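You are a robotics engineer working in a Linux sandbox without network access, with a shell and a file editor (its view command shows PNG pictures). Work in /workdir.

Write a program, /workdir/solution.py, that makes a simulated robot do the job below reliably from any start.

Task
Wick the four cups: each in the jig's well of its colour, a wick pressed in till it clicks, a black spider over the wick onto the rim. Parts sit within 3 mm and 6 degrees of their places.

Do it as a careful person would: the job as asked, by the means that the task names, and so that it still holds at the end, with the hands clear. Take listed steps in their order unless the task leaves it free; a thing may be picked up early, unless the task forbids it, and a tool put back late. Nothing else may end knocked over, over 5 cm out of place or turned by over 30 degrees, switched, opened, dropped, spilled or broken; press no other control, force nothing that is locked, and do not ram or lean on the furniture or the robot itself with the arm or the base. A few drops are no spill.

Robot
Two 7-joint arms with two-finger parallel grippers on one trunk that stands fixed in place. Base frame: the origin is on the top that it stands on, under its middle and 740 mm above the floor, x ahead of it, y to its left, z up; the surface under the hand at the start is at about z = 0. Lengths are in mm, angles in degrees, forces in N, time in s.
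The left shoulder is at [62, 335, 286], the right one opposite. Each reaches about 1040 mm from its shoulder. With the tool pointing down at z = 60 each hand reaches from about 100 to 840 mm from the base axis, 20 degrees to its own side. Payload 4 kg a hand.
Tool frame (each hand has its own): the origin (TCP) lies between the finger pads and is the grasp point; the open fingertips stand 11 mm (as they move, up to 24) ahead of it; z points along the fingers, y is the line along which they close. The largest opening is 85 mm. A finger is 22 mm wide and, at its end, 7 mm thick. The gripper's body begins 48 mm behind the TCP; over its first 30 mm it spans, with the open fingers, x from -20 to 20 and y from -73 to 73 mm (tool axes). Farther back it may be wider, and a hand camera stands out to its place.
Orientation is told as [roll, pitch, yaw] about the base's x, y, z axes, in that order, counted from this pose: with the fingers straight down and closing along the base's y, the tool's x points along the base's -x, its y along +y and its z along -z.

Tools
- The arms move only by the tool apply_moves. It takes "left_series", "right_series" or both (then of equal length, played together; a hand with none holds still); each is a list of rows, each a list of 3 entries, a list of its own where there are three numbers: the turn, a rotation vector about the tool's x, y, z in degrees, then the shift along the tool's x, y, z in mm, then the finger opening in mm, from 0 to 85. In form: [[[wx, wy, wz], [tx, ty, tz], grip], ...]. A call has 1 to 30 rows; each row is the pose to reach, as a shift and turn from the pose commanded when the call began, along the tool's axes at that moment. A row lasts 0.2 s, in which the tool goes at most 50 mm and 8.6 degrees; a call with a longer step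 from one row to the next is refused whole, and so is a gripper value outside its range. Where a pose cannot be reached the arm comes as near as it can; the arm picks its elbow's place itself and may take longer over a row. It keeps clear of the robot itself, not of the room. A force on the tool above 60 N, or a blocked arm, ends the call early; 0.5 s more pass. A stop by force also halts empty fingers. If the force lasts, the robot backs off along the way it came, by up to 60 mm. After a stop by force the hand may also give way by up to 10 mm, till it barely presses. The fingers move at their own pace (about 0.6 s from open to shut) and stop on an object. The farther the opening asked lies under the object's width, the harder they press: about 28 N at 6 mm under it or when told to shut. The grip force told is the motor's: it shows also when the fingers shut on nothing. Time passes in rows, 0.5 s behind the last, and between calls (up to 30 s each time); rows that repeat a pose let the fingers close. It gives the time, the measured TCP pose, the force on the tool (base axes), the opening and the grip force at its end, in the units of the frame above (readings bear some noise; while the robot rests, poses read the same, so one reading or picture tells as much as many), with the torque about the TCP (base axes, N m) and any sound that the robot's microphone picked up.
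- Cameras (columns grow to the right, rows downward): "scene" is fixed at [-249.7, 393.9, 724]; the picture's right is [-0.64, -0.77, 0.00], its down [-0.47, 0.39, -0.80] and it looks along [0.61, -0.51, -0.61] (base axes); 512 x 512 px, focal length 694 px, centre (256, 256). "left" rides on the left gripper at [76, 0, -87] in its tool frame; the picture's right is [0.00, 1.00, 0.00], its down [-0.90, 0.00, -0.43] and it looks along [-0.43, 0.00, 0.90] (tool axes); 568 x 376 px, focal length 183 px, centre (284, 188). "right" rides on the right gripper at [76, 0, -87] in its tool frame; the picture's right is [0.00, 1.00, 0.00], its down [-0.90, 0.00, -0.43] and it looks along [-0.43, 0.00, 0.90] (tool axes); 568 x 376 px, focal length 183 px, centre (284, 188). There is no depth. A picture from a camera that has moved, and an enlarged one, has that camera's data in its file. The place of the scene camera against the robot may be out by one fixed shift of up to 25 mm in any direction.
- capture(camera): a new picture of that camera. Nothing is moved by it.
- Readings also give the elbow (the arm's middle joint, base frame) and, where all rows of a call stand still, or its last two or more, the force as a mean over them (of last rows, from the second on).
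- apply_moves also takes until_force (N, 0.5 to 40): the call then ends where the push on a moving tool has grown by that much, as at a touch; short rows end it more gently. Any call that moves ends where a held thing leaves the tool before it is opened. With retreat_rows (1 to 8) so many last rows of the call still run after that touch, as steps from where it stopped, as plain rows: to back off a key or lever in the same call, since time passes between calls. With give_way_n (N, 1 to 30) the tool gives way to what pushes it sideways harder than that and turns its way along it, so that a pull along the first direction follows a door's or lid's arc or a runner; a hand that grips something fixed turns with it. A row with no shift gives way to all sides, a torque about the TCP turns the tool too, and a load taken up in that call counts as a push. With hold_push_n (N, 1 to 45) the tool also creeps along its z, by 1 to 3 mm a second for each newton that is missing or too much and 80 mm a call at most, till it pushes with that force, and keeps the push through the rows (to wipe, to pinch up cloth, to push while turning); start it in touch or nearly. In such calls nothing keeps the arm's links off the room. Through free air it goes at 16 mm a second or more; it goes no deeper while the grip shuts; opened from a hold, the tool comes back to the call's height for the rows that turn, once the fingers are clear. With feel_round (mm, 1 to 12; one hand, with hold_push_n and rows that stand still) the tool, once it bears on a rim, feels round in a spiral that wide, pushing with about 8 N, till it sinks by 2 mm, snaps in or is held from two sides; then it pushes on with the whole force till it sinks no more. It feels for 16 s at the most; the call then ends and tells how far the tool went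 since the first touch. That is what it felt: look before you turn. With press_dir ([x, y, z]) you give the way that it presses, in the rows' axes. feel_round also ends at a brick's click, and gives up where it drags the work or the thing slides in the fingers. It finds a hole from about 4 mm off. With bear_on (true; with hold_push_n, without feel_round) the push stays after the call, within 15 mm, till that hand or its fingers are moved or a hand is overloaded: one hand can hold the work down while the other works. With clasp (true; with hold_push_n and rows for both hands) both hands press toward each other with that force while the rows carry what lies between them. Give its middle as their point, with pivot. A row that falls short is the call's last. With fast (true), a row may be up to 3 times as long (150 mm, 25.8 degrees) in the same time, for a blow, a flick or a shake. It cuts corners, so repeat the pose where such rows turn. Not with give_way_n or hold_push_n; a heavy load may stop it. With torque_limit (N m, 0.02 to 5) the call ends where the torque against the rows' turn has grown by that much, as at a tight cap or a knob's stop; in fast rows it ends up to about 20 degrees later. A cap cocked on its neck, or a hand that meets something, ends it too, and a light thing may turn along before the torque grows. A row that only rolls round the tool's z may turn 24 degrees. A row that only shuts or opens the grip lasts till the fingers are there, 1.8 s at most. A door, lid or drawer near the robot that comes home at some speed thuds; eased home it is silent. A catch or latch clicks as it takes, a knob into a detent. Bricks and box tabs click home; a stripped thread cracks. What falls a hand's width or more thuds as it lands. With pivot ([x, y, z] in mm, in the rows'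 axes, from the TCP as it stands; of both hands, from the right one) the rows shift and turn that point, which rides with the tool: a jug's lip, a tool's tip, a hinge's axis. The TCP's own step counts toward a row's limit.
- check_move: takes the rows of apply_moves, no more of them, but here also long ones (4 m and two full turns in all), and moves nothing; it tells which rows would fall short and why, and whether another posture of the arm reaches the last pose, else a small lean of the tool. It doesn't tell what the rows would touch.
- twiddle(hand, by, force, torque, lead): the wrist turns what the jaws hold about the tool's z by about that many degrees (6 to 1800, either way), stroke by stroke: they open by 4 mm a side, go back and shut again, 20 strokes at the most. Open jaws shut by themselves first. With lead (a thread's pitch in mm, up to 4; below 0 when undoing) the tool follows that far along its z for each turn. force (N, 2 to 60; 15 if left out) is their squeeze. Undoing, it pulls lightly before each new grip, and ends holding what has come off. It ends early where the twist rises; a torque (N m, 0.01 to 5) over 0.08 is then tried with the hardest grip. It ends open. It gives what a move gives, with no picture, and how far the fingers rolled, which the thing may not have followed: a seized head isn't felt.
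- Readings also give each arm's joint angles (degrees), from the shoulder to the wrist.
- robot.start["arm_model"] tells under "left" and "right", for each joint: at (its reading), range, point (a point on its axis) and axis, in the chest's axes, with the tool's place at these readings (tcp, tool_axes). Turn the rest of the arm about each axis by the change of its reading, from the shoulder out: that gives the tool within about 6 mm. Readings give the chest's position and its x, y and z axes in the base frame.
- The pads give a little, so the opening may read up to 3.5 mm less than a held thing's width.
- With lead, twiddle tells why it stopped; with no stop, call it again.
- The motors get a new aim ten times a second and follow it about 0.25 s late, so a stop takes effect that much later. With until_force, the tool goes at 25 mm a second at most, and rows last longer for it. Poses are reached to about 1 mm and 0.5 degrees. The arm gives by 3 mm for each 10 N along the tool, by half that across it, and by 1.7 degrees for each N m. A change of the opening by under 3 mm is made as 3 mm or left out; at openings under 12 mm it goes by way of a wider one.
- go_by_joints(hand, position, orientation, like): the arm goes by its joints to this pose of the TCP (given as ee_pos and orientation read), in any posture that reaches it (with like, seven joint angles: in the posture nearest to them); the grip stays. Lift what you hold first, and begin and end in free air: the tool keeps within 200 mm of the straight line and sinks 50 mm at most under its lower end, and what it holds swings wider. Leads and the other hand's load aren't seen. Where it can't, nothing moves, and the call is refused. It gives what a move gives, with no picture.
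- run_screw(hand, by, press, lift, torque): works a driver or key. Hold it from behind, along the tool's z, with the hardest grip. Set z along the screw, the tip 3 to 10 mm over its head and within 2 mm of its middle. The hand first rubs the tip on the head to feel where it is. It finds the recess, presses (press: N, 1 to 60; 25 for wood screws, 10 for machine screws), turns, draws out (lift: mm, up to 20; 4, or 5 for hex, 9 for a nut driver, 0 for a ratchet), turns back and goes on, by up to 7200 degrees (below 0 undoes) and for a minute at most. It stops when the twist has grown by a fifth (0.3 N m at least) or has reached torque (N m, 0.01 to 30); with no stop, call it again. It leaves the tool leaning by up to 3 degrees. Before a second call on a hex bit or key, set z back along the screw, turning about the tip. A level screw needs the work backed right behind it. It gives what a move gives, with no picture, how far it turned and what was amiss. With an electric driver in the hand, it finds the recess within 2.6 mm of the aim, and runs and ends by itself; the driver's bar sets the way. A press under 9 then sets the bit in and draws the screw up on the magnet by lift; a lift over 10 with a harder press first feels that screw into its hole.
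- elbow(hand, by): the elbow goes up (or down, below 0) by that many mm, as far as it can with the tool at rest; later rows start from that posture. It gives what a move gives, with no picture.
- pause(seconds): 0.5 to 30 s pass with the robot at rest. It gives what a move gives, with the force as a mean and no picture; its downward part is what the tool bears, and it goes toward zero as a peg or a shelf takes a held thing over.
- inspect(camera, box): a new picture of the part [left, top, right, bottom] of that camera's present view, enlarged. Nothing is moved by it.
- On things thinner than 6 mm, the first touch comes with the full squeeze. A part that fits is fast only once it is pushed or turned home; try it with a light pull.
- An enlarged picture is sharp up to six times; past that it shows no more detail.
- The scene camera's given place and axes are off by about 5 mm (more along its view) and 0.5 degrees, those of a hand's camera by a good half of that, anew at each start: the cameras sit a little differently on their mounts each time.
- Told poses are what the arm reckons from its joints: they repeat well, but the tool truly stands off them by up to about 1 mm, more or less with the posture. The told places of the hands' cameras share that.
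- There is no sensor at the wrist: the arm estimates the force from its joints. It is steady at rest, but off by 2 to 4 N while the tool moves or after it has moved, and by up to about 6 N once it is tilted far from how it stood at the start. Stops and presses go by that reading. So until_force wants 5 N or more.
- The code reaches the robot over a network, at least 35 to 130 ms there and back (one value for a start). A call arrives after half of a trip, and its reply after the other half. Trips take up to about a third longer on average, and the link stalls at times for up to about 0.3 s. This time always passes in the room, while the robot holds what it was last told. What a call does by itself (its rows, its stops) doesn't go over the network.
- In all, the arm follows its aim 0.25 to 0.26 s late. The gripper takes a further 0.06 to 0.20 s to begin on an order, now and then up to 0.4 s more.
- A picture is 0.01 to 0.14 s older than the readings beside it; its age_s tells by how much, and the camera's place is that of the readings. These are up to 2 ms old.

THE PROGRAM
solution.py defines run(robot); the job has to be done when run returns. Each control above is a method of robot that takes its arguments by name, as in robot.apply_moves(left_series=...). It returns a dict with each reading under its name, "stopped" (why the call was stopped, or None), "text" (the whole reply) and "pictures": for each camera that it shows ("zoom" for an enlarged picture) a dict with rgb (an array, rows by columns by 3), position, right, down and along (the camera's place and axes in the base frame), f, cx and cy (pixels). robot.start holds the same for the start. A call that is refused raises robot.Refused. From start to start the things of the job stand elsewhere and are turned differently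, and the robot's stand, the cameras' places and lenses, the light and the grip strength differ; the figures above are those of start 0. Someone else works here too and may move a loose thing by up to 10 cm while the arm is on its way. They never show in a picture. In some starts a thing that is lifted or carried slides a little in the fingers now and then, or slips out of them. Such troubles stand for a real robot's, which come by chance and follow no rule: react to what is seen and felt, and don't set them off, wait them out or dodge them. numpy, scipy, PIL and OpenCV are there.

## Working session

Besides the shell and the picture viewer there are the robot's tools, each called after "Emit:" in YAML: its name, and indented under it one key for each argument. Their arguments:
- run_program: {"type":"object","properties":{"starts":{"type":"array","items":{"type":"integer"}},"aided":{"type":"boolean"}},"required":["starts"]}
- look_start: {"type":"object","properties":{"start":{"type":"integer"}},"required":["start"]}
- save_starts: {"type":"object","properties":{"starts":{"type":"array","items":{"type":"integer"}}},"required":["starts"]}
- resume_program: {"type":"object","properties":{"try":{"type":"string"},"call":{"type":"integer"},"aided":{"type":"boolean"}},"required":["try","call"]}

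Start 0 reads:
time: 0.0
left_ee_pos: [542.8, 26.0, 286.3]
left_orientation: [0.0, 0.0, 0.0]
left_force: [0.0, 0.0, 0.0]
left_torque: [0.0, 0.0, 0.0]
left_width: 85.3
left_grip_force: 0.1
left_joint angles: [24.0, 39.0, -18.1, 56.1, 11.3, 86.4, 141.0]
left_elbow: [303.0, 228.1, 614.0]
right_ee_pos: [491.4, -449.1, 310.9]
right_orientation: [0.0, 0.0, 0.1]
right_force: [0.0, 0.0, 0.0]
right_torque: [0.0, 0.0, 0.0]
right_width: 85.3
right_grip_force: 0.0
right_joint angles: [23.6, 27.0, 62.1, 83.6, -23.8, 83.5, -141.5]
right_elbow: [243.1, -260.0, 657.8]
chest position: [-0.2, 0.0, 285.8]
chest axes: [[1.0, 0.0004, 0.0], [-0.0004, 1.0, 0.0], [0.0, 0.0, 1.0]]
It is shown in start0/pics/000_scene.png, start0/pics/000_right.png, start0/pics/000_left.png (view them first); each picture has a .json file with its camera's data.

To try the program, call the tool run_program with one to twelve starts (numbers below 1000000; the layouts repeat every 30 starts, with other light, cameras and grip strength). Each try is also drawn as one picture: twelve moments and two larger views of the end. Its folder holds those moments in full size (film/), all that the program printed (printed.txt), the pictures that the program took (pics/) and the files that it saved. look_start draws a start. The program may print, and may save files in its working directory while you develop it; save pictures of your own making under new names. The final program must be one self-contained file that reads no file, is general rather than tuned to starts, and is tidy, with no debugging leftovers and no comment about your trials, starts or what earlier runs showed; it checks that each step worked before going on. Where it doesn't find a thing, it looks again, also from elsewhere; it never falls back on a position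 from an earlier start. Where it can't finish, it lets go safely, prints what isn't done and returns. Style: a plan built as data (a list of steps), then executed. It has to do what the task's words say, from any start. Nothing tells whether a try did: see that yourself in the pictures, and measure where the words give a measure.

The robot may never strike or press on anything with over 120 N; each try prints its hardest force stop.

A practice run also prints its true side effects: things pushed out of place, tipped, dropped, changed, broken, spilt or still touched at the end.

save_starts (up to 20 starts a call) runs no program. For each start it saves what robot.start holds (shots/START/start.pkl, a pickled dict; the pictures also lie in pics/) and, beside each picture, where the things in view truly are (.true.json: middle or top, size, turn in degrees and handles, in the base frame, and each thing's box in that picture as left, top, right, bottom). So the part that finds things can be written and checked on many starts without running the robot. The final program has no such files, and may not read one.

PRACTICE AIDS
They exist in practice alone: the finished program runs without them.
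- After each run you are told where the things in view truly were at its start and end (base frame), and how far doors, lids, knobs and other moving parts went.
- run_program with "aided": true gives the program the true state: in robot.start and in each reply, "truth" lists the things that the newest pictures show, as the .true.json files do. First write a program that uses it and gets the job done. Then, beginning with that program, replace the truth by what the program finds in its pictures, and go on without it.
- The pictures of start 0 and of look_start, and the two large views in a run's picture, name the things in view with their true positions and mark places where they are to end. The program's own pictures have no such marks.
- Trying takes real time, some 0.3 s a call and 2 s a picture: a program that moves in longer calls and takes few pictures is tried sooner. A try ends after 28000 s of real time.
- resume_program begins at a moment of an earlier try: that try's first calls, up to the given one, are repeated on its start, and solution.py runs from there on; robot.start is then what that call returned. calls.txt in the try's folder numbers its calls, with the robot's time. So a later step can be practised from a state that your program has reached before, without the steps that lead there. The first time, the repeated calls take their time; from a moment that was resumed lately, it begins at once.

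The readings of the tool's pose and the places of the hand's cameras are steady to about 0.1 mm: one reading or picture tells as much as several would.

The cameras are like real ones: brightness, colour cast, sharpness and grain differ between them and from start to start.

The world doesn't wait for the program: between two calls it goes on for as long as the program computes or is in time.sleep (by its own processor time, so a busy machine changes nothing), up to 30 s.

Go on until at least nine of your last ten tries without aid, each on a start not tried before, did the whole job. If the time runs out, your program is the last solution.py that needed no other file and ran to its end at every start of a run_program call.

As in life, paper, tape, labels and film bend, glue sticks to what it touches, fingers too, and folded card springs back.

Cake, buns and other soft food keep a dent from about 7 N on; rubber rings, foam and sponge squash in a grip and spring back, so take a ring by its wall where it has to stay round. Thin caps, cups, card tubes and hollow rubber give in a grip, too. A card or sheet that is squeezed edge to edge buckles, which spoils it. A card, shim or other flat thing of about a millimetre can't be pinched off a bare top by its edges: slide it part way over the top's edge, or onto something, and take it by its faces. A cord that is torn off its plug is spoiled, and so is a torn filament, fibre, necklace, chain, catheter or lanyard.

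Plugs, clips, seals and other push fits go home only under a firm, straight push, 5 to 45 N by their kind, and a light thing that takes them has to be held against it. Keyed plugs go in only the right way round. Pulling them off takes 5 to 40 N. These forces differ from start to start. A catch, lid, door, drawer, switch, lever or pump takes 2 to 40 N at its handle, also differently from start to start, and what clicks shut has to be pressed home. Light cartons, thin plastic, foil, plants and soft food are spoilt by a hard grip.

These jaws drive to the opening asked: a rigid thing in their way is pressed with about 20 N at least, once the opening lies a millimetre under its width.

```bash
cd /workdir && ls -laR . | head -50 && cat start0/pics/*.json && nproc && free -g && python3 -c "import cv2, scipy, numpy; print(cv2.__version__, scipy.__version__, numpy.__version__)"
```

```text
.:
total 16
drwxr-xr-x  4 agent agent 4096 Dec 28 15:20 .
drwxr-xr-x 22 root  root  4096 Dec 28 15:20 ..
drwxr-xr-x  2 agent agent 4096 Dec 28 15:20 pics
drwxr-xr-x  3 agent agent 4096 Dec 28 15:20 start0

./pics:
total 8
drwxr-xr-x 2 agent agent 4096 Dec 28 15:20 .
drwxr-xr-x 4 agent agent 4096 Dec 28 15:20 ..

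./start0:
total 12
drwxr-xr-x 3 agent agent 4096 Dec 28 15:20 .
drwxr-xr-x 4 agent agent 4096 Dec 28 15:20 ..
drwxr-xr-x 2 agent agent 4096 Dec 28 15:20 pics

./start0/pics:
total 956
drwxr-xr-x 2 agent agent   4096 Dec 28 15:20 .
drwxr-xr-x 3 agent agent   4096 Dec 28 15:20 ..
-rw-r--r-- 1 agent agent    191 Jan  1  1970 000_left.json
-rw-r--r-- 1 agent agent 318153 Jan  1  1970 000_left.png
-rw-r--r-- 1 agent agent    194 Jan  1  1970 000_right.json
-rw-r--r-- 1 agent agent 255083 Jan  1  1970 000_right.png
-rw-r--r-- 1 agent agent    196 Jan  1  1970 000_scene.json
-rw-r--r-- 1 agent agent 378226 Jan  1  1970 000_scene.png
{"position": [467.2, 26.0, 374.2], "right": [0.0007, 1.0, -0.002], "down": [0.9023, 0.0003, 0.4312], "along": [0.4312, -0.0021, -0.9023], "f": 183.0, "cx": 284.0, "cy": 188.0, "age_s": 0.031}{"position": [414.9, -449.7, 398.5], "right": [0.0002, 1.0, -0.0027], "down": [0.9021, 0.0009, 0.4314], "along": [0.4314, -0.0026, -0.9021], "f": 183.0, "cx": 284.0, "cy": 188.0, "age_s": 0.036}{"position": [-249.7, 393.9, 724.0], "right": [-0.6381, -0.7699, 0.0], "down": [-0.4661, 0.3863, -0.7959], "along": [0.6128, -0.5079, -0.6054], "f": 694.0, "cx": 256.0, "cy": 256.0, "age_s": 0.04}2
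               total        used        free      shared  buff/cache   available
Mem:               3           0           3           0           0           3
Swap:              0           0           0
4.12.0 1.16.1 2.3.5
```

View /workdir/start0/pics/000_scene.png

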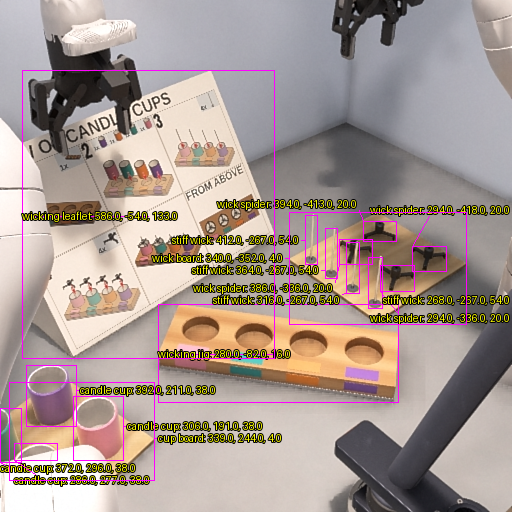

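View /workdir/start0/pics/000_left.png

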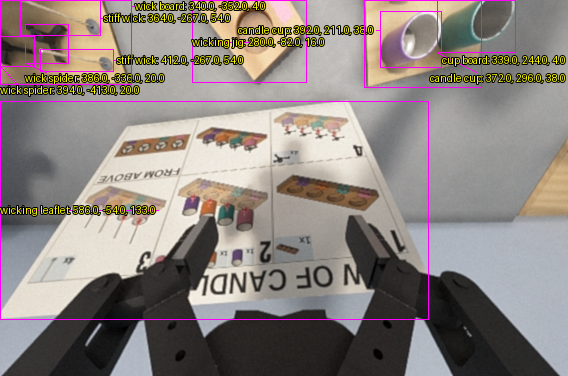

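View /workdir/start0/pics/000_right.png

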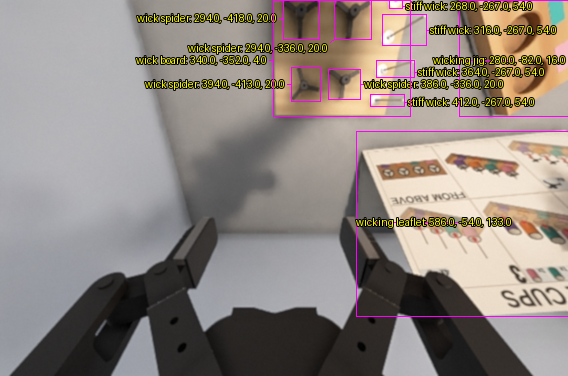

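Emit:
save_starts:
  starts: [0,1,2,3,4,5,6,7,8,9,10,11,12,13,14]

```text
shots/0: start.pkl, pics/000_scene.true.json, pics/000_right.true.json, pics/000_left.true.json
shots/1: start.pkl, pics/000_scene.true.json, pics/000_right.true.json, pics/000_left.true.json
shots/2: start.pkl, pics/000_scene.true.json, pics/000_right.true.json, pics/000_left.true.json
shots/3: start.pkl, pics/000_scene.true.json, pics/000_right.true.json, pics/000_left.true.json
shots/4: start.pkl, pics/000_scene.true.json, pics/000_right.true.json, pics/000_left.true.json
shots/5: start.pkl, pics/000_scene.true.json, pics/000_right.true.json, pics/000_left.true.json
shots/6: start.pkl, pics/000_scene.true.json, pics/000_right.true.json, pics/000_left.true.json
shots/7: start.pkl, pics/000_scene.true.json, pics/000_right.true.json, pics/000_left.true.json
shots/8: start.pkl, pics/000_scene.true.json, pics/000_right.true.json, pics/000_left.true.json
shots/9: start.pkl, pics/000_scene.true.json, pics/000_right.true.json, pics/000_left.true.json
shots/10: start.pkl, pics/000_scene.true.json, pics/000_right.true.json, pics/000_left.true.json
shots/11: start.pkl, pics/000_scene.true.json, pics/000_right.true.json, pics/000_left.true.json
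shots/12: start.pkl, pics/000_scene.true.json, pics/000_right.true.json, pics/000_left.true.json
shots/13: start.pkl, pics/000_scene.true.json, pics/000_right.true.json, pics/000_left.true.json
shots/14: start.pkl, pics/000_scene.true.json, pics/000_right.true.json, pics/000_left.true.json
```

```bash
cd /workdir && ls -R shots/0 && cat shots/0/pics/000_scene.true.json; python3 -c "
import pickle
d=pickle.load(open('shots/0/start.pkl','rb'))
for k,v in d.items():
    if k=='pictures':
        for c,p in v.items(): print(c,{a:(b if a!='rgb' else b.shape) for a,b in p.items()})
    else: print(k,':',v)
"
```

```text
shots/0:
pics
start.pkl

shots/0/pics:
000_left.json
000_left.png
000_left.true.json
000_right.json
000_right.png
000_right.true.json
000_scene.json
000_scene.png
000_scene.true.json
{"time_s": 0.0, "things": [{"name": "wicking jig", "centre": [280.0, -82.0, 16.0], "size": [324.0, 104.0, 32.0], "yaw": -141.0, "tilt": 0, "foot_top_z": [0.0, 32.0], "box": [158, 304, 398, 402]}, {"name": "candle cup", "centre": [306.0, 191.0, 38.0], "size": [52.0, 52.0, 60.0], "yaw": -77.0, "tilt": 0, "foot_top_z": [8.0, 68.0], "box": [73, 396, 123, 460]}, {"name": "wick spider", "centre": [294.0, -336.0, 20.0], "size": [56.0, 48.0, 25.0], "yaw": -90.0, "tilt": 0, "foot_top_z": [8.0, 33.0], "box": [380, 265, 414, 291]}, {"name": "candle cup", "centre": [372.0, 296.0, 38.0], "size": [52.0, 52.0, 60.0], "yaw": -77.0, "tilt": 0, "foot_top_z": [8.0, 68.0], "box": [0, 408, 21, 462]}, {"name": "wick spider", "centre": [294.0, -418.0, 20.0], "size": [56.0, 48.0, 25.0], "yaw": -90.0, "tilt": 0, "foot_top_z": [8.0, 33.0], "box": [412, 246, 446, 271]}, {"name": "candle cup", "centre": [286.0, 277.0, 38.0], "size": [52.0, 52.0, 60.0], "yaw": -77.0, "tilt": 0, "foot_top_z": [8.0, 68.0], "box":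 [14, 443, 57, 460]}, {"name": "wick spider", "centre": [386.0, -336.0, 20.0], "size": [56.0, 48.0, 25.0], "yaw": -90.0, "tilt": 0, "foot_top_z": [8.0, 33.0], "box": [339, 239, 372, 264]}, {"name": "candle cup", "centre": [392.0, 211.0, 38.0], "size": [52.0, 52.0, 60.0], "yaw": -77.0, "tilt": 0, "foot_top_z": [8.0, 68.0], "box": [26, 365, 76, 426]}, {"name": "wick spider", "centre": [394.0, -413.0, 20.0], "size": [56.0, 48.0, 25.0], "yaw": -132.0, "tilt": 0, "foot_top_z": [8.0, 33.0], "box": [363, 221, 396, 241]}, {"name": "stiff wick", "centre": [268.0, -267.0, 54.0], "size": [20.0, 20.0, 92.0], "yaw": -90.0, "tilt": 0, "foot_top_z": [8.0, 100.0], "box": [368, 257, 382, 308]}, {"name": "stiff wick", "centre": [316.0, -267.0, 54.0], "size": [20.0, 20.0, 92.0], "yaw": -90.0, "tilt": 0, "foot_top_z": [8.0, 100.0], "box": [346, 242, 359, 293]}, {"name": "stiff wick", "centre": [364.0, -267.0, 54.0], "size": [20.0, 20.0, 92.0], "yaw": -90.0, "tilt": 0, "foot_top_z": [8.0, 100.0], "box": [325, 228, 337, 278]}, {"name": "stiff wick", "centre": [412.0, -267.0, 54.0], "size": [20.0, 20.0, 92.0], "yaw": -90.0, "tilt": 0, "foot_top_z": [8.0, 100.0], "box": [305, 215, 317, 264]}, {"name": "wicking leaflet", "centre": [586.0, -54.0, 133.0], "size": [420.0, 193.0, 265.0], "yaw": -84.0, "tilt": 0, "foot_top_z": [0.0, 265.0], "box": [22, 70, 274, 358]}, {"name": "wick board", "centre": [340.0, -352.0, 4.0], "size": [220.0, 200.0, 8.0], "yaw": -90.0, "tilt": 0, "foot_top_z": [0.0, 8.0], "box": [289, 212, 466, 324]}, {"name": "cup board", "centre": [339.0, 244.0, 4.0], "size": [180.0, 180.0, 8.0], "yaw": -77.0, "tilt": 0, "foot_top_z": [0.0, 8.0], "box": [9, 382, 154, 480]}]}stopped : None
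text : time: 0.0
left_ee_pos: [542.8, 26.0, 286.3]
left_orientation: [0.0, 0.0, 0.0]
left_force: [0.0, 0.0, 0.0]
left_torque: [0.0, 0.0, 0.0]
left_width: 85.3
left_grip_force: 0.1
left_joint angles: [24.0, 39.0, -18.1, 56.1, 11.3, 86.4, 141.0]
left_elbow: [303.0, 228.1, 614.0]
right_ee_pos: [491.4, -449.1, 310.9]
right_orientation: [0.0, 0.0, 0.1]
right_force: [0.0, 0.0, 0.0]
right_torque: [0.0, 0.0, 0.0]
right_width: 85.3
right_grip_force: 0.0
right_joint angles: [23.6, 27.0, 62.1, 83.6, -23.8, 83.5, -141.5]
right_elbow: [243.1, -260.0, 657.8]
chest position: [-0.2, 0.0, 285.8]
chest axes: [[1.0, 0.0004, 0.0], [-0.0004, 1.0, 0.0], [0.0, 0.0, 1.0]]
time : 0.0
left_ee_pos : [542.8, 26.0, 286.3]
left_orientation : [0.0, 0.0, 0.0]
left_force : [0.0, 0.0, 0.0]
left_torque : [0.0, 0.0, 0.0]
left_width : 85.3
left_grip_force : 0.1
left_joint angles : [24.0, 39.0, -18.1, 56.1, 11.3, 86.4, 141.0]
left_elbow : [303.0, 228.1, 614.0]
right_ee_pos : [491.4, -449.1, 310.9]
right_orientation : [0.0, 0.0, 0.1]
right_force : [0.0, 0.0, 0.0]
right_torque : [0.0, 0.0, 0.0]
right_width : 85.3
right_grip_force : 0.0
right_joint angles : [23.6, 27.0, 62.1, 83.6, -23.8, 83.5, -141.5]
right_elbow : [243.1, -260.0, 657.8]
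chest position : [-0.2, 0.0, 285.8]
chest axes : [[1.0, 0.0004, 0.0], [-0.0004, 1.0, 0.0], [0.0, 0.0, 1.0]]
scene {'position': array([-249.7,  393.9,  724. ]), 'right': array([-0.6381, -0.7699,  0.    ]), 'down': array([-0.4661,  0.3863, -0.7959]), 'along': array([ 0.6128, -0.5079, -0.6054]), 'f': 694.0, 'cx': 256.0, 'cy': 256.0, 'age_s': 0.04, 'rgb': (512, 512, 3)}
right {'position': array([ 414.9, -449.7,  398.5]), 'right': array([ 2.0e-04,  1.0e+00, -2.7e-03]), 'down': array([9.021e-01, 9.000e-04, 4.314e-01]), 'along': array([ 0.4314, -0.0026, -0.9021]), 'f': 183.0, 'cx': 284.0, 'cy': 188.0, 'age_s': 0.036, 'rgb': (376, 568, 3)}
left {'position': array([467.2,  26. , 374.2]), 'right': array([ 7.e-04,  1.e+00, -2.e-03]), 'down': array([9.023e-01, 3.000e-04, 4.312e-01]), 'along': array([ 0.4312, -0.0021, -0.9023]), 'f': 183.0, 'cx': 284.0, 'cy': 188.0, 'age_s': 0.031, 'rgb': (376, 568, 3)}
arm_model : {'left': {'at': [23.96, 38.98, -18.1, 56.09, 11.29, 86.39, 141.05], 'range': [[-175.0, 175.0], [-126.0, 126.0], [-175.0, 175.0], [2.0, 145.0], [-175.0, 175.0], [-117.0, 117.0], [-175.0, 175.0]], 'point': [[60.0, 330.0, -128.3], [62.2, 334.9, 0.0], [185.7, 287.0, 163.6], [302.8, 228.4, 328.4], [460.7, 92.7, 316.6], [542.9, 26.1, 310.0], [542.8, 25.9, 142.5]], 'axis': [[0.0, 0.0, -1.0], [0.4061, 0.9138, 0.0], [0.5749, -0.2554, 0.7774], [0.6067, 0.7705, -0.1955], [0.7764, -0.6272, -0.0624], [0.6284, 0.7779, -0.0001], [0.0003, -0.0004, -1.0]], 'slides': [False, False, False, False, False, False, False], 'tcp': [542.8, 25.9, 0.5], 'tool_axes': [[-1.0, -0.0004, -0.0003], [-0.0004, 1.0, -0.0004], [0.0003, -0.0004, -1.0]]}, 'right': {'at': [23.61, 26.95, 62.08, 83.62, -23.76, 83.51, -141.47], 'range': [[-175.0, 175.0], [-126.0, 126.0], [-175.0, 175.0], [2.0, 145.0], [-175.0, 175.0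], [-117.0, 117.0], [-175.0, 175.0]], 'point': [[60.0, -330.0, -128.3], [62.2, -334.9, 0.0], [152.1, -302.6, 187.6], [242.9, -259.7, 372.5], [408.4, -383.8, 346.7], [490.9, -449.2, 334.8], [491.1, -449.2, 167.4]], 'axis': [[0.0, 0.0, 1.0], [-0.4005, 0.9163, 0.0], [-0.4153, -0.1815, -0.8914], [0.5343, 0.7444, -0.4005], [-0.7778, 0.6184, 0.1119], [0.6223, 0.7828, -0.0001], [-0.0009, 0.0008, 1.0]], 'slides': [False, False, False, False, False, False, False], 'tcp': [491.3, -449.3, 25.3], 'tool_axes': [[-1.0, -0.0008, -0.0009], [-0.0008, 1.0, -0.0008], [0.0009, -0.0008, -1.0]]}}
```

```bash
cd /workdir && mkdir -p dev && python3 -c "
from PIL import Image
W=Image.new('RGB',(512*4,512*4))
for i in range(15):
    W.paste(Image.open(f'shots/{i}/pics/000_scene.png'),((i%4)*512,(i//4)*512))
W.save('dev/scenes.png')
"
```

```text
(no output)
```

View /workdir/dev/scenes.png

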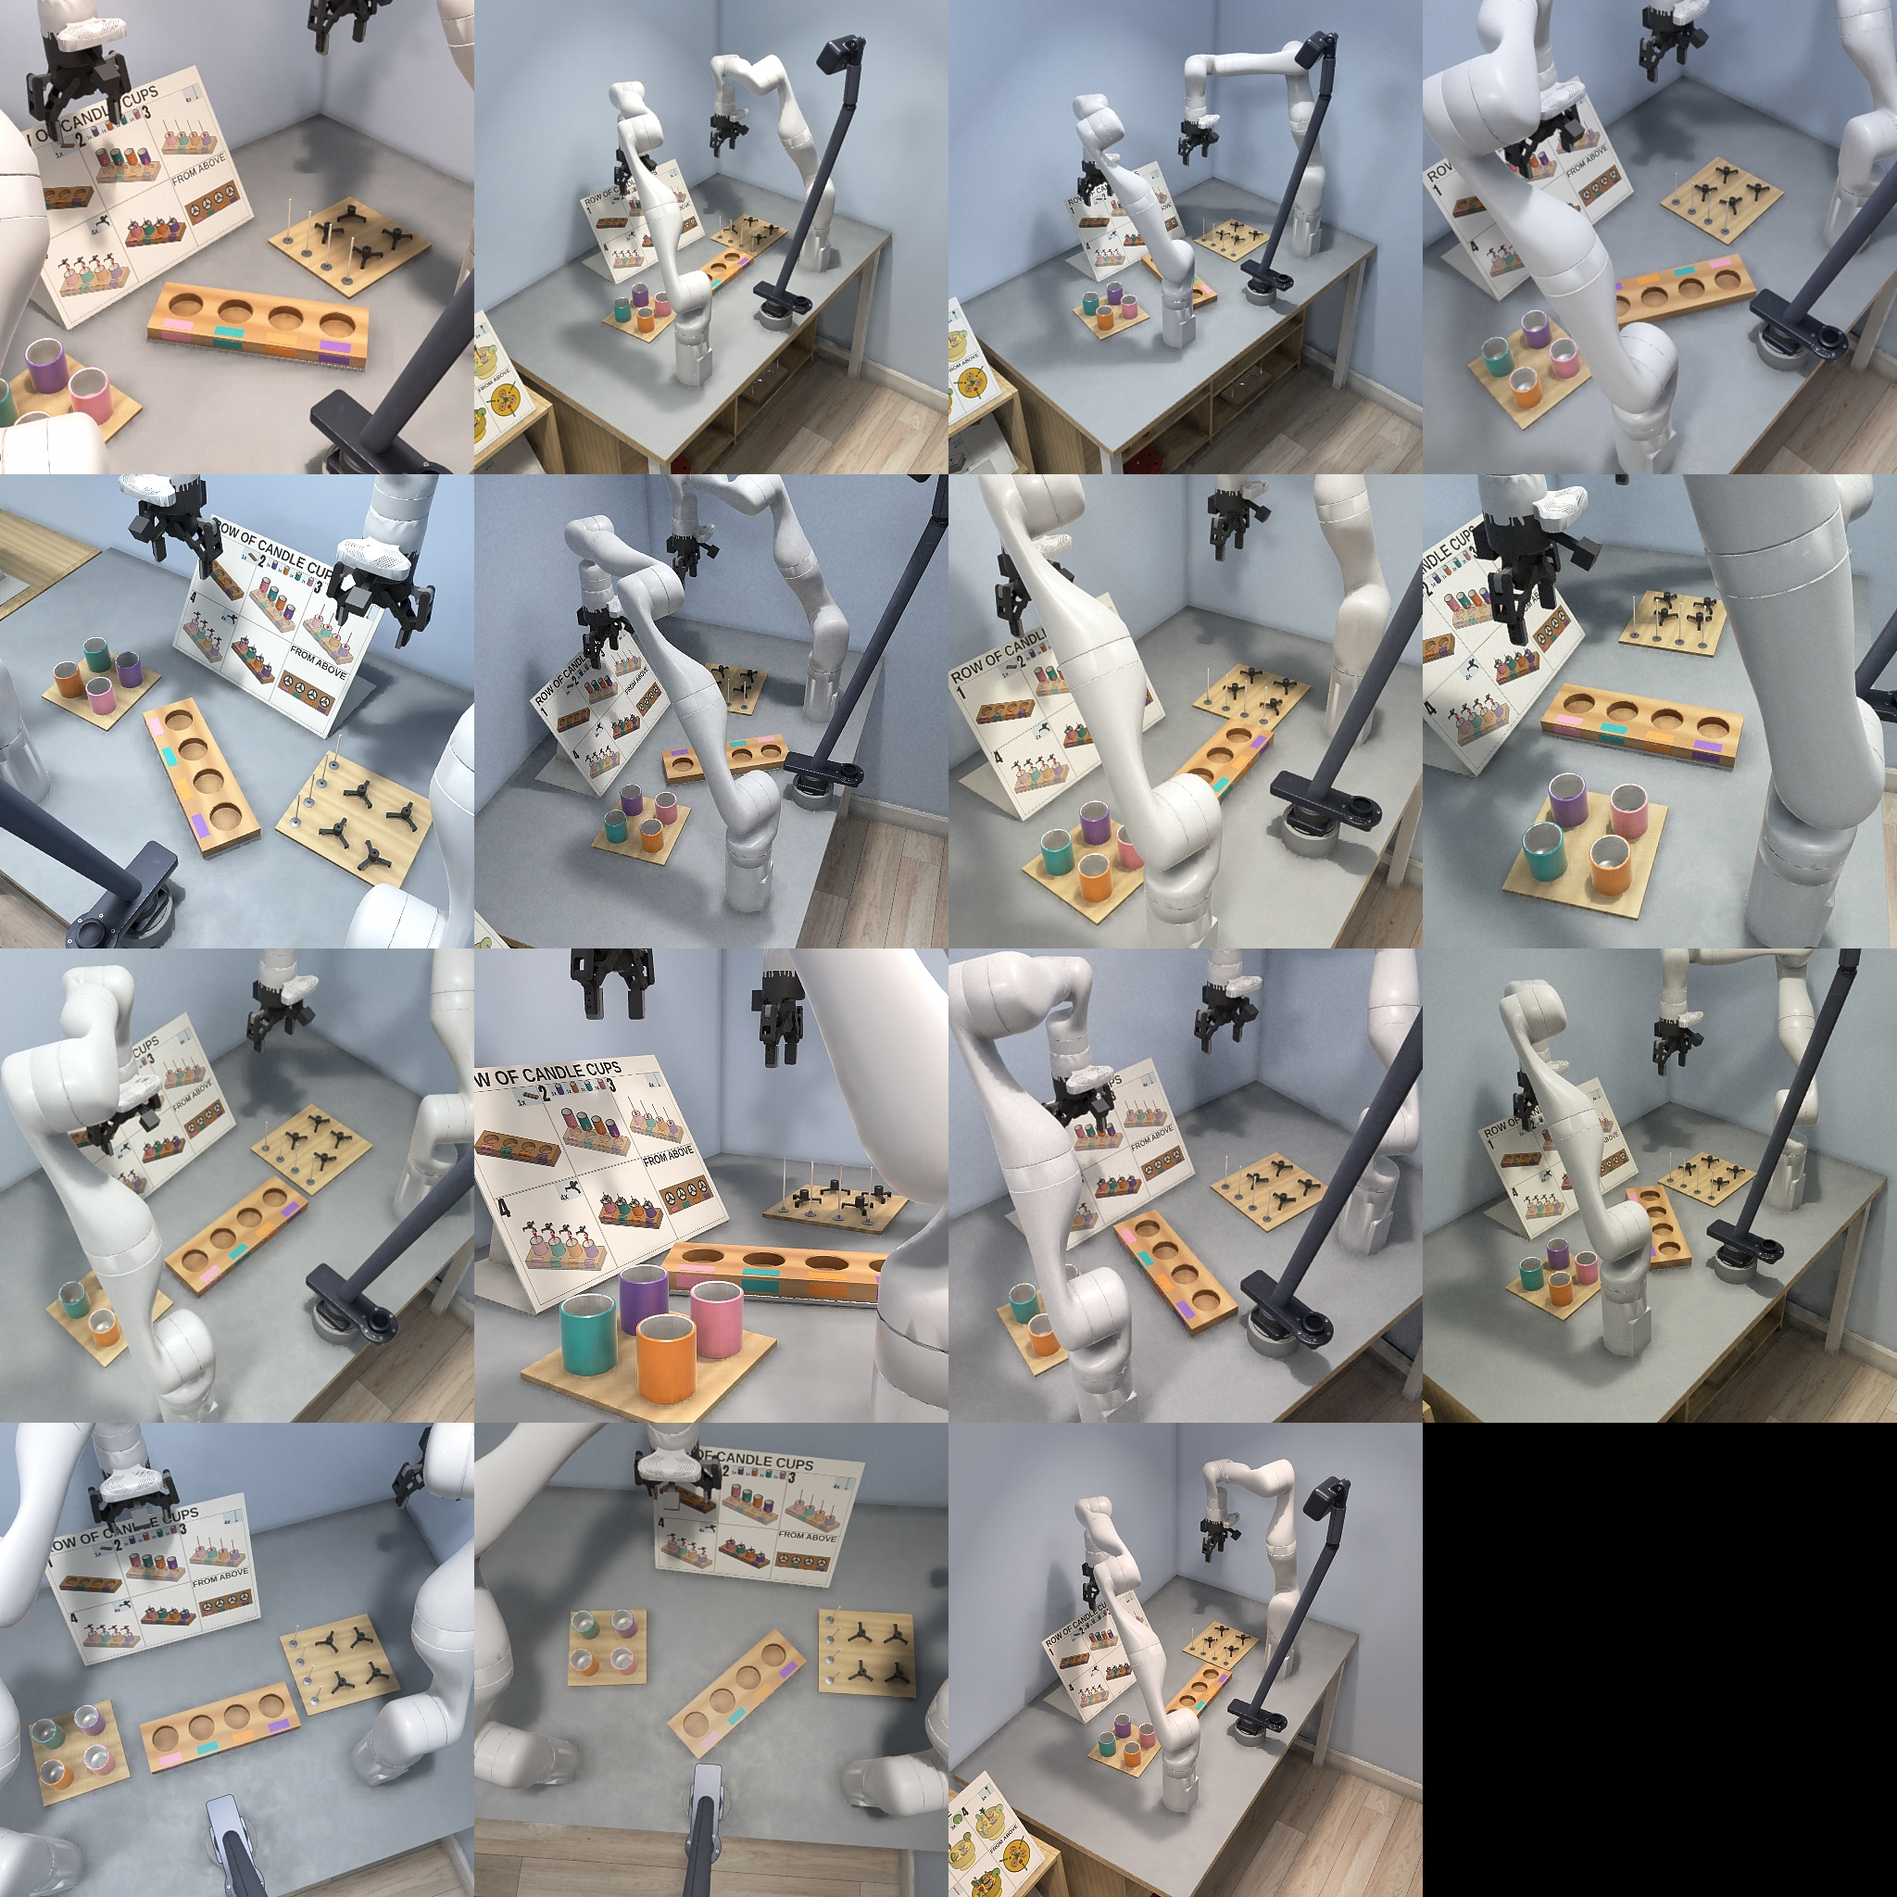

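```bash
cd /workdir && cat > dev/tab.py <<'E'
import json,pickle,sys,glob
for i in sorted(int(p.split('/')[1]) for p in glob.glob('shots/*')):
    T={}
    for c in ('scene','left','right'):
        for t in json.load(open(f'shots/{i}/pics/000_{c}.true.json'))['things']:
            T[(t['name'],tuple(t['centre']))]=t
    d=pickle.load(open(f'shots/{i}/start.pkl','rb'))
    print(i,'L',d['left_ee_pos'],d['left_orientation'],'R',d['right_ee_pos'],d['right_orientation'],d['chest position'], 'f',d['pictures']['left']['f'],d['pictures']['right']['f'],d['pictures']['scene']['f'])
    s=''
    for (n,c),t in sorted(T.items()):
        if n in('candle cup','stiff wick','wick spider') and i>2: continue
        s+=f" {n.split()[-1] if 'board' not in n else n}:{[int(v) for v in c]},{t['yaw']:.0f}"+(f"{t['size']}" if i<1 else '')
    print('   ',s)
E
python3 dev/tab.py
```

```text
0 L [542.8, 26.0, 286.3] [0.0, 0.0, 0.0] R [491.4, -449.1, 310.9] [0.0, 0.0, 0.1] [-0.2, 0.0, 285.8] f 183.0 183.0 694.0
     cup:[286, 277, 38],-77[52.0, 52.0, 60.0] cup:[306, 191, 38],-77[52.0, 52.0, 60.0] cup:[372, 296, 38],-77[52.0, 52.0, 60.0] cup:[392, 211, 38],-77[52.0, 52.0, 60.0] cup board:[339, 244, 4],-77[180.0, 180.0, 8.0] wick:[268, -267, 54],-90[20.0, 20.0, 92.0] wick:[316, -267, 54],-90[20.0, 20.0, 92.0] wick:[364, -267, 54],-90[20.0, 20.0, 92.0] wick:[412, -267, 54],-90[20.0, 20.0, 92.0] wick board:[340, -352, 4],-90[220.0, 200.0, 8.0] spider:[294, -418, 20],-90[56.0, 48.0, 25.0] spider:[294, -336, 20],-90[56.0, 48.0, 25.0] spider:[386, -336, 20],-90[56.0, 48.0, 25.0] spider:[394, -413, 20],-132[56.0, 48.0, 25.0] jig:[280, -82, 16],-141[324.0, 104.0, 32.0] leaflet:[586, -54, 133],-84[420.0, 193.0, 265.0]
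1 L [542.9, 24.6, 299.7] [0.0, 0.0, 0.1] R [484.1, -389.0, 290.8] [0.0, -0.1, 0.1] [-0.1, 0.0, 285.7] f 183.0 183.0 703.4
     cup:[286, 272, 38],-85 cup:[294, 184, 38],-85 cup:[374, 279, 38],-85 cup:[382, 192, 38],-85 cup board:[334, 232, 4],-85 wick:[268, -267, 54],-90 wick:[316, -267, 54],-90 wick:[364, -267, 54],-90 wick:[412, -267, 54],-90 wick board:[340, -352, 4],-90 spider:[294, -418, 20],-90 spider:[294, -336, 20],-90 spider:[386, -418, 20],-90 spider:[398, -327, 20],77 jig:[275, -47, 16],-90 leaflet:[587, -53, 133],-96
2 L [475.5, 261.7, 301.4] [0.0, 0.1, 0.0] R [367.1, -80.0, 356.5] [-0.1, 0.1, 0.0] [0.1, 0.0, 285.8] f 183.0 183.0 703.4
     cup:[240, 363, 38],-100 cup:[255, 449, 38],-100 cup:[327, 348, 38],-100 cup:[342, 434, 38],-100 cup board:[291, 398, 4],-100 wick:[218, -117, 54],-90 wick:[266, -117, 54],-90 wick:[314, -117, 54],-90 wick:[362, -117, 54],-90 wick board:[290, -202, 4],-90 spider:[244, -268, 20],-90 spider:[265, -190, 20],21 spider:[336, -268, 20],-90 spider:[336, -186, 20],-90 jig:[256, 130, 16],-14 leaflet:[543, 105, 133],-92
3 L [432.1, 155.7, 338.5] [0.0, 0.0, 0.0] R [492.6, -230.2, 305.3] [0.0, -0.1, 0.0] [-0.1, 0.1, 285.7] f 183.0 183.0 703.4
     cup board:[328, 343, 4],-95 wick board:[340, -252, 4],-90 jig:[240, 48, 16],57 leaflet:[604, 80, 133],-88
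4 L [411.9, 204.8, 330.5] [0.0, -0.2, 0.0] R [444.3, -119.0, 317.3] [0.0, 0.0, 0.0] [0.0, -0.1, 285.6] f 183.0 183.0 589.3
     cup board:[329, 389, 4],-88 wick board:[340, -202, 4],-90 jig:[258, 85, 16],-122 leaflet:[581, 124, 133],-97
5 L [543.4, -7.2, 290.4] [0.0, 0.0, 0.0] R [500.9, -427.8, 299.8] [0.0, -0.1, 0.1] [0.1, -0.2, 285.7] f 183.0 183.0 703.4
     cup board:[348, 241, 4],-87 wick board:[346, -351, 4],-85 jig:[237, -36, 16],33 leaflet:[578, -20, 133],-91
6 L [539.9, 62.7, 311.9] [0.0, 0.0, 0.2] R [448.6, -493.5, 283.6] [0.1, 0.0, 0.1] [0.0, 0.0, 285.8] f 183.0 183.0 703.4
     cup board:[280, 250, 4],-96 wick board:[295, -348, 4],-90 jig:[225, -47, 16],-90 leaflet:[537, 27, 133],-95
7 L [436.0, 145.5, 259.7] [0.0, 0.0, 0.0] R [409.5, -209.8, 344.7] [0.0, 0.0, -0.1] [-0.0, -0.1, 285.9] f 183.0 183.0 592.2
     cup board:[323, 296, 4],-88 wick board:[340, -302, 4],-90 jig:[317, 51, 16],180 leaflet:[621, 7, 133],-93
8 L [442.9, 124.2, 281.0] [0.0, 0.0, 0.0] R [463.4, -284.6, 270.4] [0.0, 0.0, 0.0] [0.2, 0.0, 285.9] f 183.0 183.0 677.6
     cup board:[333, 304, 4],-85 wick board:[340, -302, 4],-90 jig:[275, 3, 16],-90 leaflet:[602, -7, 133],-85
9 L [542.2, -36.2, 334.3] [0.0, 0.0, 0.0] R [465.5, -423.9, 252.9] [0.0, 0.0, 0.0] [0.0, 0.2, 285.8] f 183.0 183.0 703.4
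     cup board:[346, 193, 4],-93 wick board:[340, -402, 4],-90 jig:[290, -43, 16],-161 leaflet:[591, -43, 133],-95
10 L [447.7, 104.7, 265.0] [0.0, 0.0, 0.0] R [499.5, -310.3, 307.2] [0.1, -0.2, -0.1] [0.0, 0.2, 285.9] f 183.0 183.0 678.9
     cup board:[288, 290, 4],-95 wick board:[297, -302, 4],-92 jig:[244, 48, 16],172 leaflet:[543, 15, 133],-86
11 L [535.2, 93.3, 266.1] [0.0, 0.0, 0.0] R [440.4, -319.1, 299.6] [0.0, -0.1, 0.0] [0.0, -0.3, 285.9] f 183.0 183.0 703.4
     cup board:[291, 292, 4],-87 wick board:[285, -295, 4],-91 jig:[247, -7, 16],141 leaflet:[560, 16, 133],-90
12 L [543.5, -2.8, 328.1] [0.0, 0.0, 0.1] R [470.4, -539.2, 289.1] [0.0, 0.0, -0.1] [0.1, 0.0, 285.8] f 183.0 183.0 532.2
     wick board:[291, -348, 4],-91 jig:[225, -47, 16],-90 leaflet:[552, -7, 133],-90
13 L [537.8, 81.0, 312.4] [-0.1, -0.3, -0.1] R [467.4, -483.4, 292.3] [-0.1, 0.0, 0.1] [-0.0, -0.0, 285.8] f 183.0 183.0 506.5
     cup board:[325, 253, 4],-84 wick board:[352, -345, 4],-90 jig:[236, -53, 16],-44 leaflet:[615, -53, 133],-93
14 L [543.6, 7.2, 326.1] [0.1, -0.1, 0.0] R [398.7, -472.4, 298.3] [0.0, 0.0, -0.2] [-0.0, -0.2, 285.8] f 183.0 183.0 703.4
     wick board:[293, -354, 4],-94 jig:[225, -47, 16],-90 leaflet:[549, 13, 133],-95
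```

```bash
cd /workdir && python3 -c "
from PIL import Image
im=Image.open('shots/9/pics/000_scene.png').resize((1536,1536),Image.LANCZOS); im.save('dev/a.png')
"
```

```text
(no output)
```

View /workdir/dev/a.png

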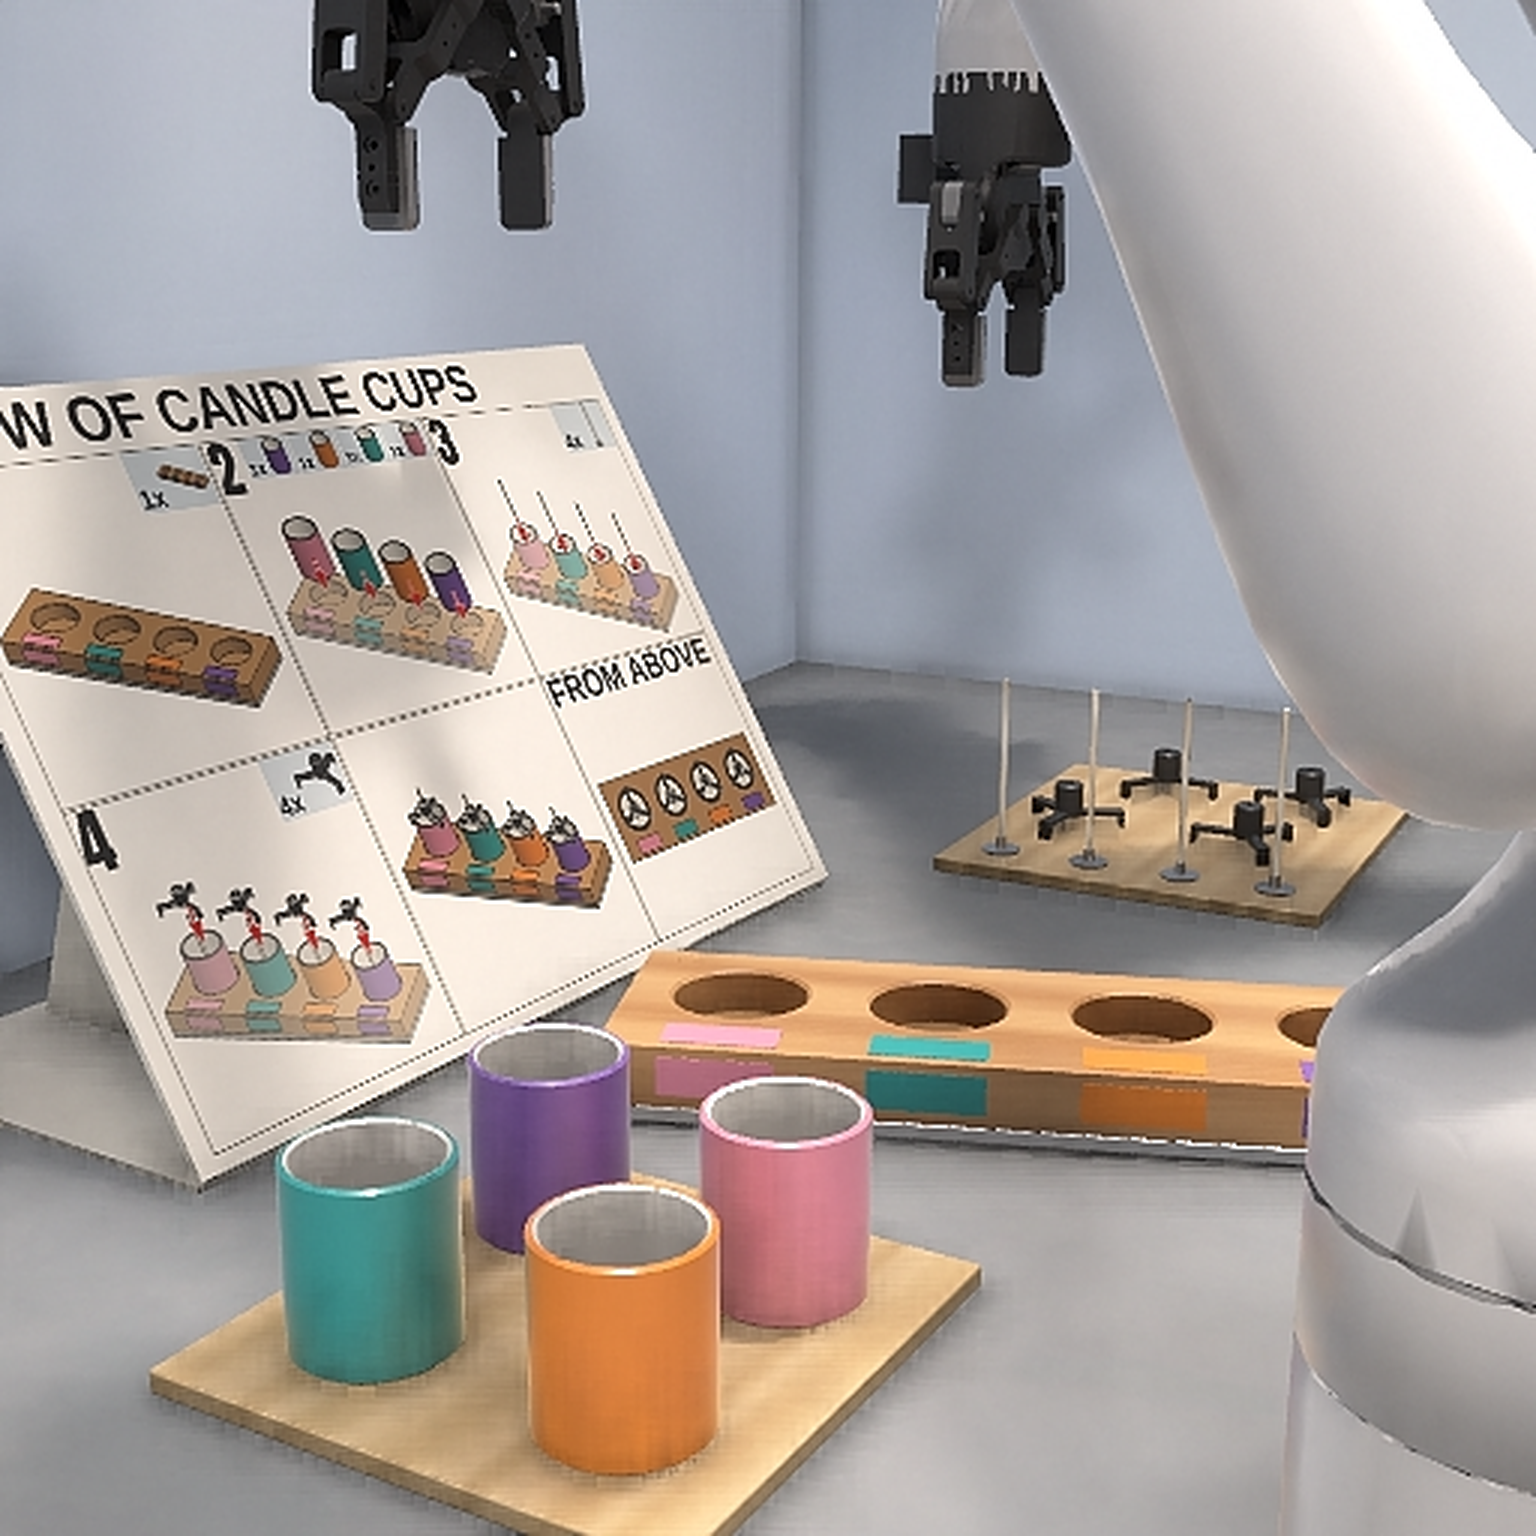

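Emit:
save_starts:
  starts: [15,16,17,18,19,20,21,22,23,24,25,26,27,28,29,30,31,39]

```text
shots/15: start.pkl, pics/000_scene.true.json, pics/000_right.true.json, pics/000_left.true.json
shots/16: start.pkl, pics/000_scene.true.json, pics/000_right.true.json, pics/000_left.true.json
shots/17: start.pkl, pics/000_scene.true.json, pics/000_right.true.json, pics/000_left.true.json
shots/18: start.pkl, pics/000_scene.true.json, pics/000_right.true.json, pics/000_left.true.json
shots/19: start.pkl, pics/000_scene.true.json, pics/000_right.true.json, pics/000_left.true.json
shots/20: start.pkl, pics/000_scene.true.json, pics/000_right.true.json, pics/000_left.true.json
shots/21: start.pkl, pics/000_scene.true.json, pics/000_right.true.json, pics/000_left.true.json
shots/22: start.pkl, pics/000_scene.true.json, pics/000_right.true.json, pics/000_left.true.json
shots/23: start.pkl, pics/000_scene.true.json, pics/000_right.true.json, pics/000_left.true.json
shots/24: start.pkl, pics/000_scene.true.json, pics/000_right.true.json, pics/000_left.true.json
shots/25: start.pkl, pics/000_scene.true.json, pics/000_right.true.json, pics/000_left.true.json
shots/26: start.pkl, pics/000_scene.true.json, pics/000_right.true.json, pics/000_left.true.json
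shots/27: start.pkl, pics/000_scene.true.json, pics/000_right.true.json, pics/000_left.true.json
shots/28: start.pkl, pics/000_scene.true.json, pics/000_right.true.json, pics/000_left.true.json
shots/29: start.pkl, pics/000_scene.true.json, pics/000_right.true.json, pics/000_left.true.json
shots/30: start.pkl, pics/000_scene.true.json, pics/000_right.true.json, pics/000_left.true.json
shots/31: start.pkl, pics/000_scene.true.json, pics/000_right.true.json, pics/000_left.true.json
shots/39: start.pkl, pics/000_scene.true.json, pics/000_right.true.json, pics/000_left.true.json
```

```bash
cd /workdir && python3 dev/tab.py | tail -36; python3 -c "
from PIL import Image
W=Image.new('RGB',(512*4,512*4))
for k,i in enumerate(list(range(15,31))):
    W.paste(Image.open(f'shots/{i}/pics/000_scene.png'),((k%4)*512,(k//4)*512))
W.save('dev/scenes.png')
"
cat > dev/plan.py <<'E'
import json,pickle,glob,numpy as np,cv2
W=np.full((5*400,6*330,3),255,np.uint8)
for i in range(30):
    T={}
    for c in ('scene','left','right'):
        for t in json.load(open(f'shots/{i}/pics/000_{c}.true.json'))['things']:
            T[(t['name'],tuple(t['centre']))]=t
    im=np.full((400,330,3),255,np.uint8)
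    P=lambda x,y:(int(165-y*0.28),int(300-x*0.28))
    for (n,c),t in T.items():
        a=np.radians(t['yaw']);R=np.array([[np.cos(a),-np.sin(a)],[np.sin(a),np.cos(a)]])
        pts=[P(*(np.array(c[:2])+R@(np.array(s)*t['size'][:2]/2))) for s in((1,1),(1,-1),(-1,-1),(-1,1))]
        cv2.polylines(im,[np.array(pts)],True,(0,0,200) if 'spider' in n else (0,0,0),1)
    for p in((0,0),(60,330),(60,-330)): cv2.circle(im,P(*p),14,(255,0,0),1)
    cv2.putText(im,str(i),(5,30),0,1,(0,0,0),2)
    W[(i//6)*400:(i//6+1)*400,(i%6)*330:(i%6+1)*330]=im
cv2.imwrite('dev/plan.png',W)
E
python3 dev/plan.py
```

```text
15 L [361.6, 103.0, 355.3] [0.0, 0.0, 0.0] R [490.8, -428.1, 307.0] [0.0, 0.0, 0.1] [-0.1, 0.0, 285.8] f 183.0 183.0 556.4
     cup board:[293, 289, 4],-91 wick board:[290, -302, 4],-90 jig:[225, 3, 16],-90 leaflet:[564, 26, 133],-92
16 L [488.5, 238.9, 267.3] [0.0, 0.0, 0.1] R [441.8, -127.6, 314.0] [0.0, 0.0, 0.1] [-0.3, 0.1, 285.8] f 183.0 183.0 513.0
     cup board:[222, 385, 4],-84 wick board:[240, -202, 4],-90 jig:[208, 99, 16],0 leaflet:[497, 96, 133],-88
17 L [538.2, 77.6, 336.9] [0.0, 0.0, 0.2] R [427.5, -336.3, 251.6] [0.0, -0.1, -0.1] [-0.0, 0.1, 285.8] f 183.0 183.0 703.4
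     cup board:[341, 235, 4],-91 wick board:[345, -361, 4],-97 jig:[313, -59, 16],-171 leaflet:[594, -68, 133],-89
18 L [459.9, -1.0, 358.3] [-0.1, -0.1, 0.1] R [417.8, -348.0, 331.1] [0.0, -0.1, 0.0] [-0.1, 0.0, 285.6] f 183.0 183.0 703.4
     cup board:[338, 233, 4],-89 wick board:[346, -350, 4],-94 jig:[237, -39, 16],42 leaflet:[580, 13, 133],-87
19 L [443.3, 122.4, 253.9] [0.0, 0.0, 0.0] R [466.6, -279.3, 342.0] [0.0, 0.0, 0.0] [0.1, -0.1, 285.7] f 183.0 183.0 703.4
     cup board:[283, 290, 4],-102 wick board:[290, -302, 4],-90 jig:[225, 3, 16],-90 leaflet:[532, 60, 133],-90
20 L [376.0, -25.4, 271.6] [0.0, -0.1, 0.0] R [443.4, -572.6, 336.2] [0.0, -0.1, -0.1] [-0.1, -0.0, 285.8] f 183.0 183.0 703.4
     cup board:[232, 232, 4],-95 wick board:[236, -354, 4],-95 jig:[175, -47, 16],-90 leaflet:[491, -41, 133],-98
21 L [376.2, 11.1, 274.0] [0.1, 0.0, 0.1] R [409.4, -357.3, 307.3] [0.0, -0.1, 0.1] [0.0, -0.0, 285.8] f 183.0 183.0 488.1
     cup board:[329, 248, 4],-97 wick board:[353, -343, 4],-89 jig:[298, -59, 16],-13 leaflet:[592, -11, 133],-93
22 L [397.7, 231.7, 287.9] [0.0, -0.1, 0.1] R [500.3, -212.0, 296.9] [0.0, 0.0, 0.1] [0.1, -0.0, 285.7] f 183.0 183.0 577.5
     cup board:[344, 397, 4],-82 wick board:[340, -202, 4],-90 jig:[293, 43, 16],-162 leaflet:[609, 112, 133],-91
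23 L [540.4, -49.2, 292.4] [0.1, 0.0, -0.1] R [416.7, -440.4, 335.1] [0.1, -0.1, 0.1] [0.0, 0.0, 285.7] f 183.0 183.0 644.6
     cup board:[335, 194, 4],-80 wick board:[340, -402, 4],-90 jig:[298, -108, 16],75 leaflet:[594, -83, 133],-97
24 L [441.3, 129.4, 268.9] [0.0, 0.0, 0.0] R [373.4, -268.5, 350.1] [-0.1, -0.1, 0.0] [-0.1, -0.0, 285.7] f 183.0 183.0 703.4
     cup board:[273, 290, 4],-90 wick board:[290, -302, 4],-90 jig:[261, 18, 16],-166 leaflet:[555, 53, 133],-90
25 L [375.5, -22.9, 349.3] [0.0, 0.0, 0.0] R [424.2, -593.6, 318.0] [0.0, 0.0, 0.0] [0.1, -0.0, 285.8] f 183.0 183.0 703.4
     wick board:[240, -352, 4],-90 jig:[175, -47, 16],-90 leaflet:[527, -56, 133],-91
26 L [447.5, 107.1, 296.8] [0.0, 0.0, 0.0] R [467.0, -277.5, 341.1] [0.0, -0.1, 0.2] [0.2, 0.1, 285.8] f 183.0 183.0 628.0
     cup board:[272, 275, 4],-78 wick board:[290, -302, 4],-90 jig:[271, -6, 16],128 leaflet:[562, 2, 133],-91
27 L [452.4, 80.2, 290.6] [0.0, 0.1, 0.0] R [464.8, -491.3, 303.7] [0.0, 0.0, 0.0] [-0.0, 0.2, 285.8] f 183.0 183.0 605.9
     cup board:[317, 249, 4],-83 wick board:[350, -351, 4],-94 jig:[275, -47, 16],-90 leaflet:[593, -29, 133],-88
28 L [443.1, 121.8, 267.6] [0.0, 0.0, 0.0] R [466.2, -280.0, 309.5] [0.1, 0.0, 0.0] [-0.1, 0.1, 285.9] f 183.0 183.0 703.4
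     cup board:[346, 290, 4],-86 wick board:[340, -302, 4],-90 jig:[287, 32, 16],176 leaflet:[605, 50, 133],-93
29 L [538.8, -73.2, 289.9] [0.0, -0.1, 0.0] R [435.4, -614.3, 262.3] [-0.1, -0.1, 0.0] [0.0, 0.1, 285.9] f 183.0 183.0 509.0
     cup board:[336, 195, 4],-88 wick board:[340, -402, 4],-90 jig:[317, -120, 16],139 leaflet:[609, -100, 133],-92
30 L [459.8, 13.5, 358.2] [-0.1, 0.0, 0.1] R [444.7, -457.7, 255.5] [0.1, 0.0, 0.1] [-0.1, -0.0, 285.9] f 183.0 183.0 588.4
     cup board:[339, 244, 4],-77 wick board:[340, -352, 4],-90 jig:[280, -82, 16],-141 leaflet:[586, -54, 133],-84
31 L [374.1, 36.2, 279.0] [-0.1, 0.0, 0.0] R [503.2, -384.2, 270.6] [0.0, -0.1, 0.1] [-0.0, -0.0, 285.7] f 183.0 183.0 613.7
     cup board:[334, 232, 4],-85 wick board:[340, -352, 4],-90 jig:[275, -47, 16],-90 leaflet:[587, -53, 133],-96
39 L [541.9, -37.6, 292.8] [0.0, 0.1, 0.1] R [386.6, -428.9, 329.2] [0.1, 0.0, 0.0] [-0.0, 0.1, 285.8] f 183.0 183.0 703.4
     cup board:[346, 193, 4],-93 wick board:[340, -402, 4],-90 jig:[290, -43, 16],-161 leaflet:[591, -43, 133],-95
```

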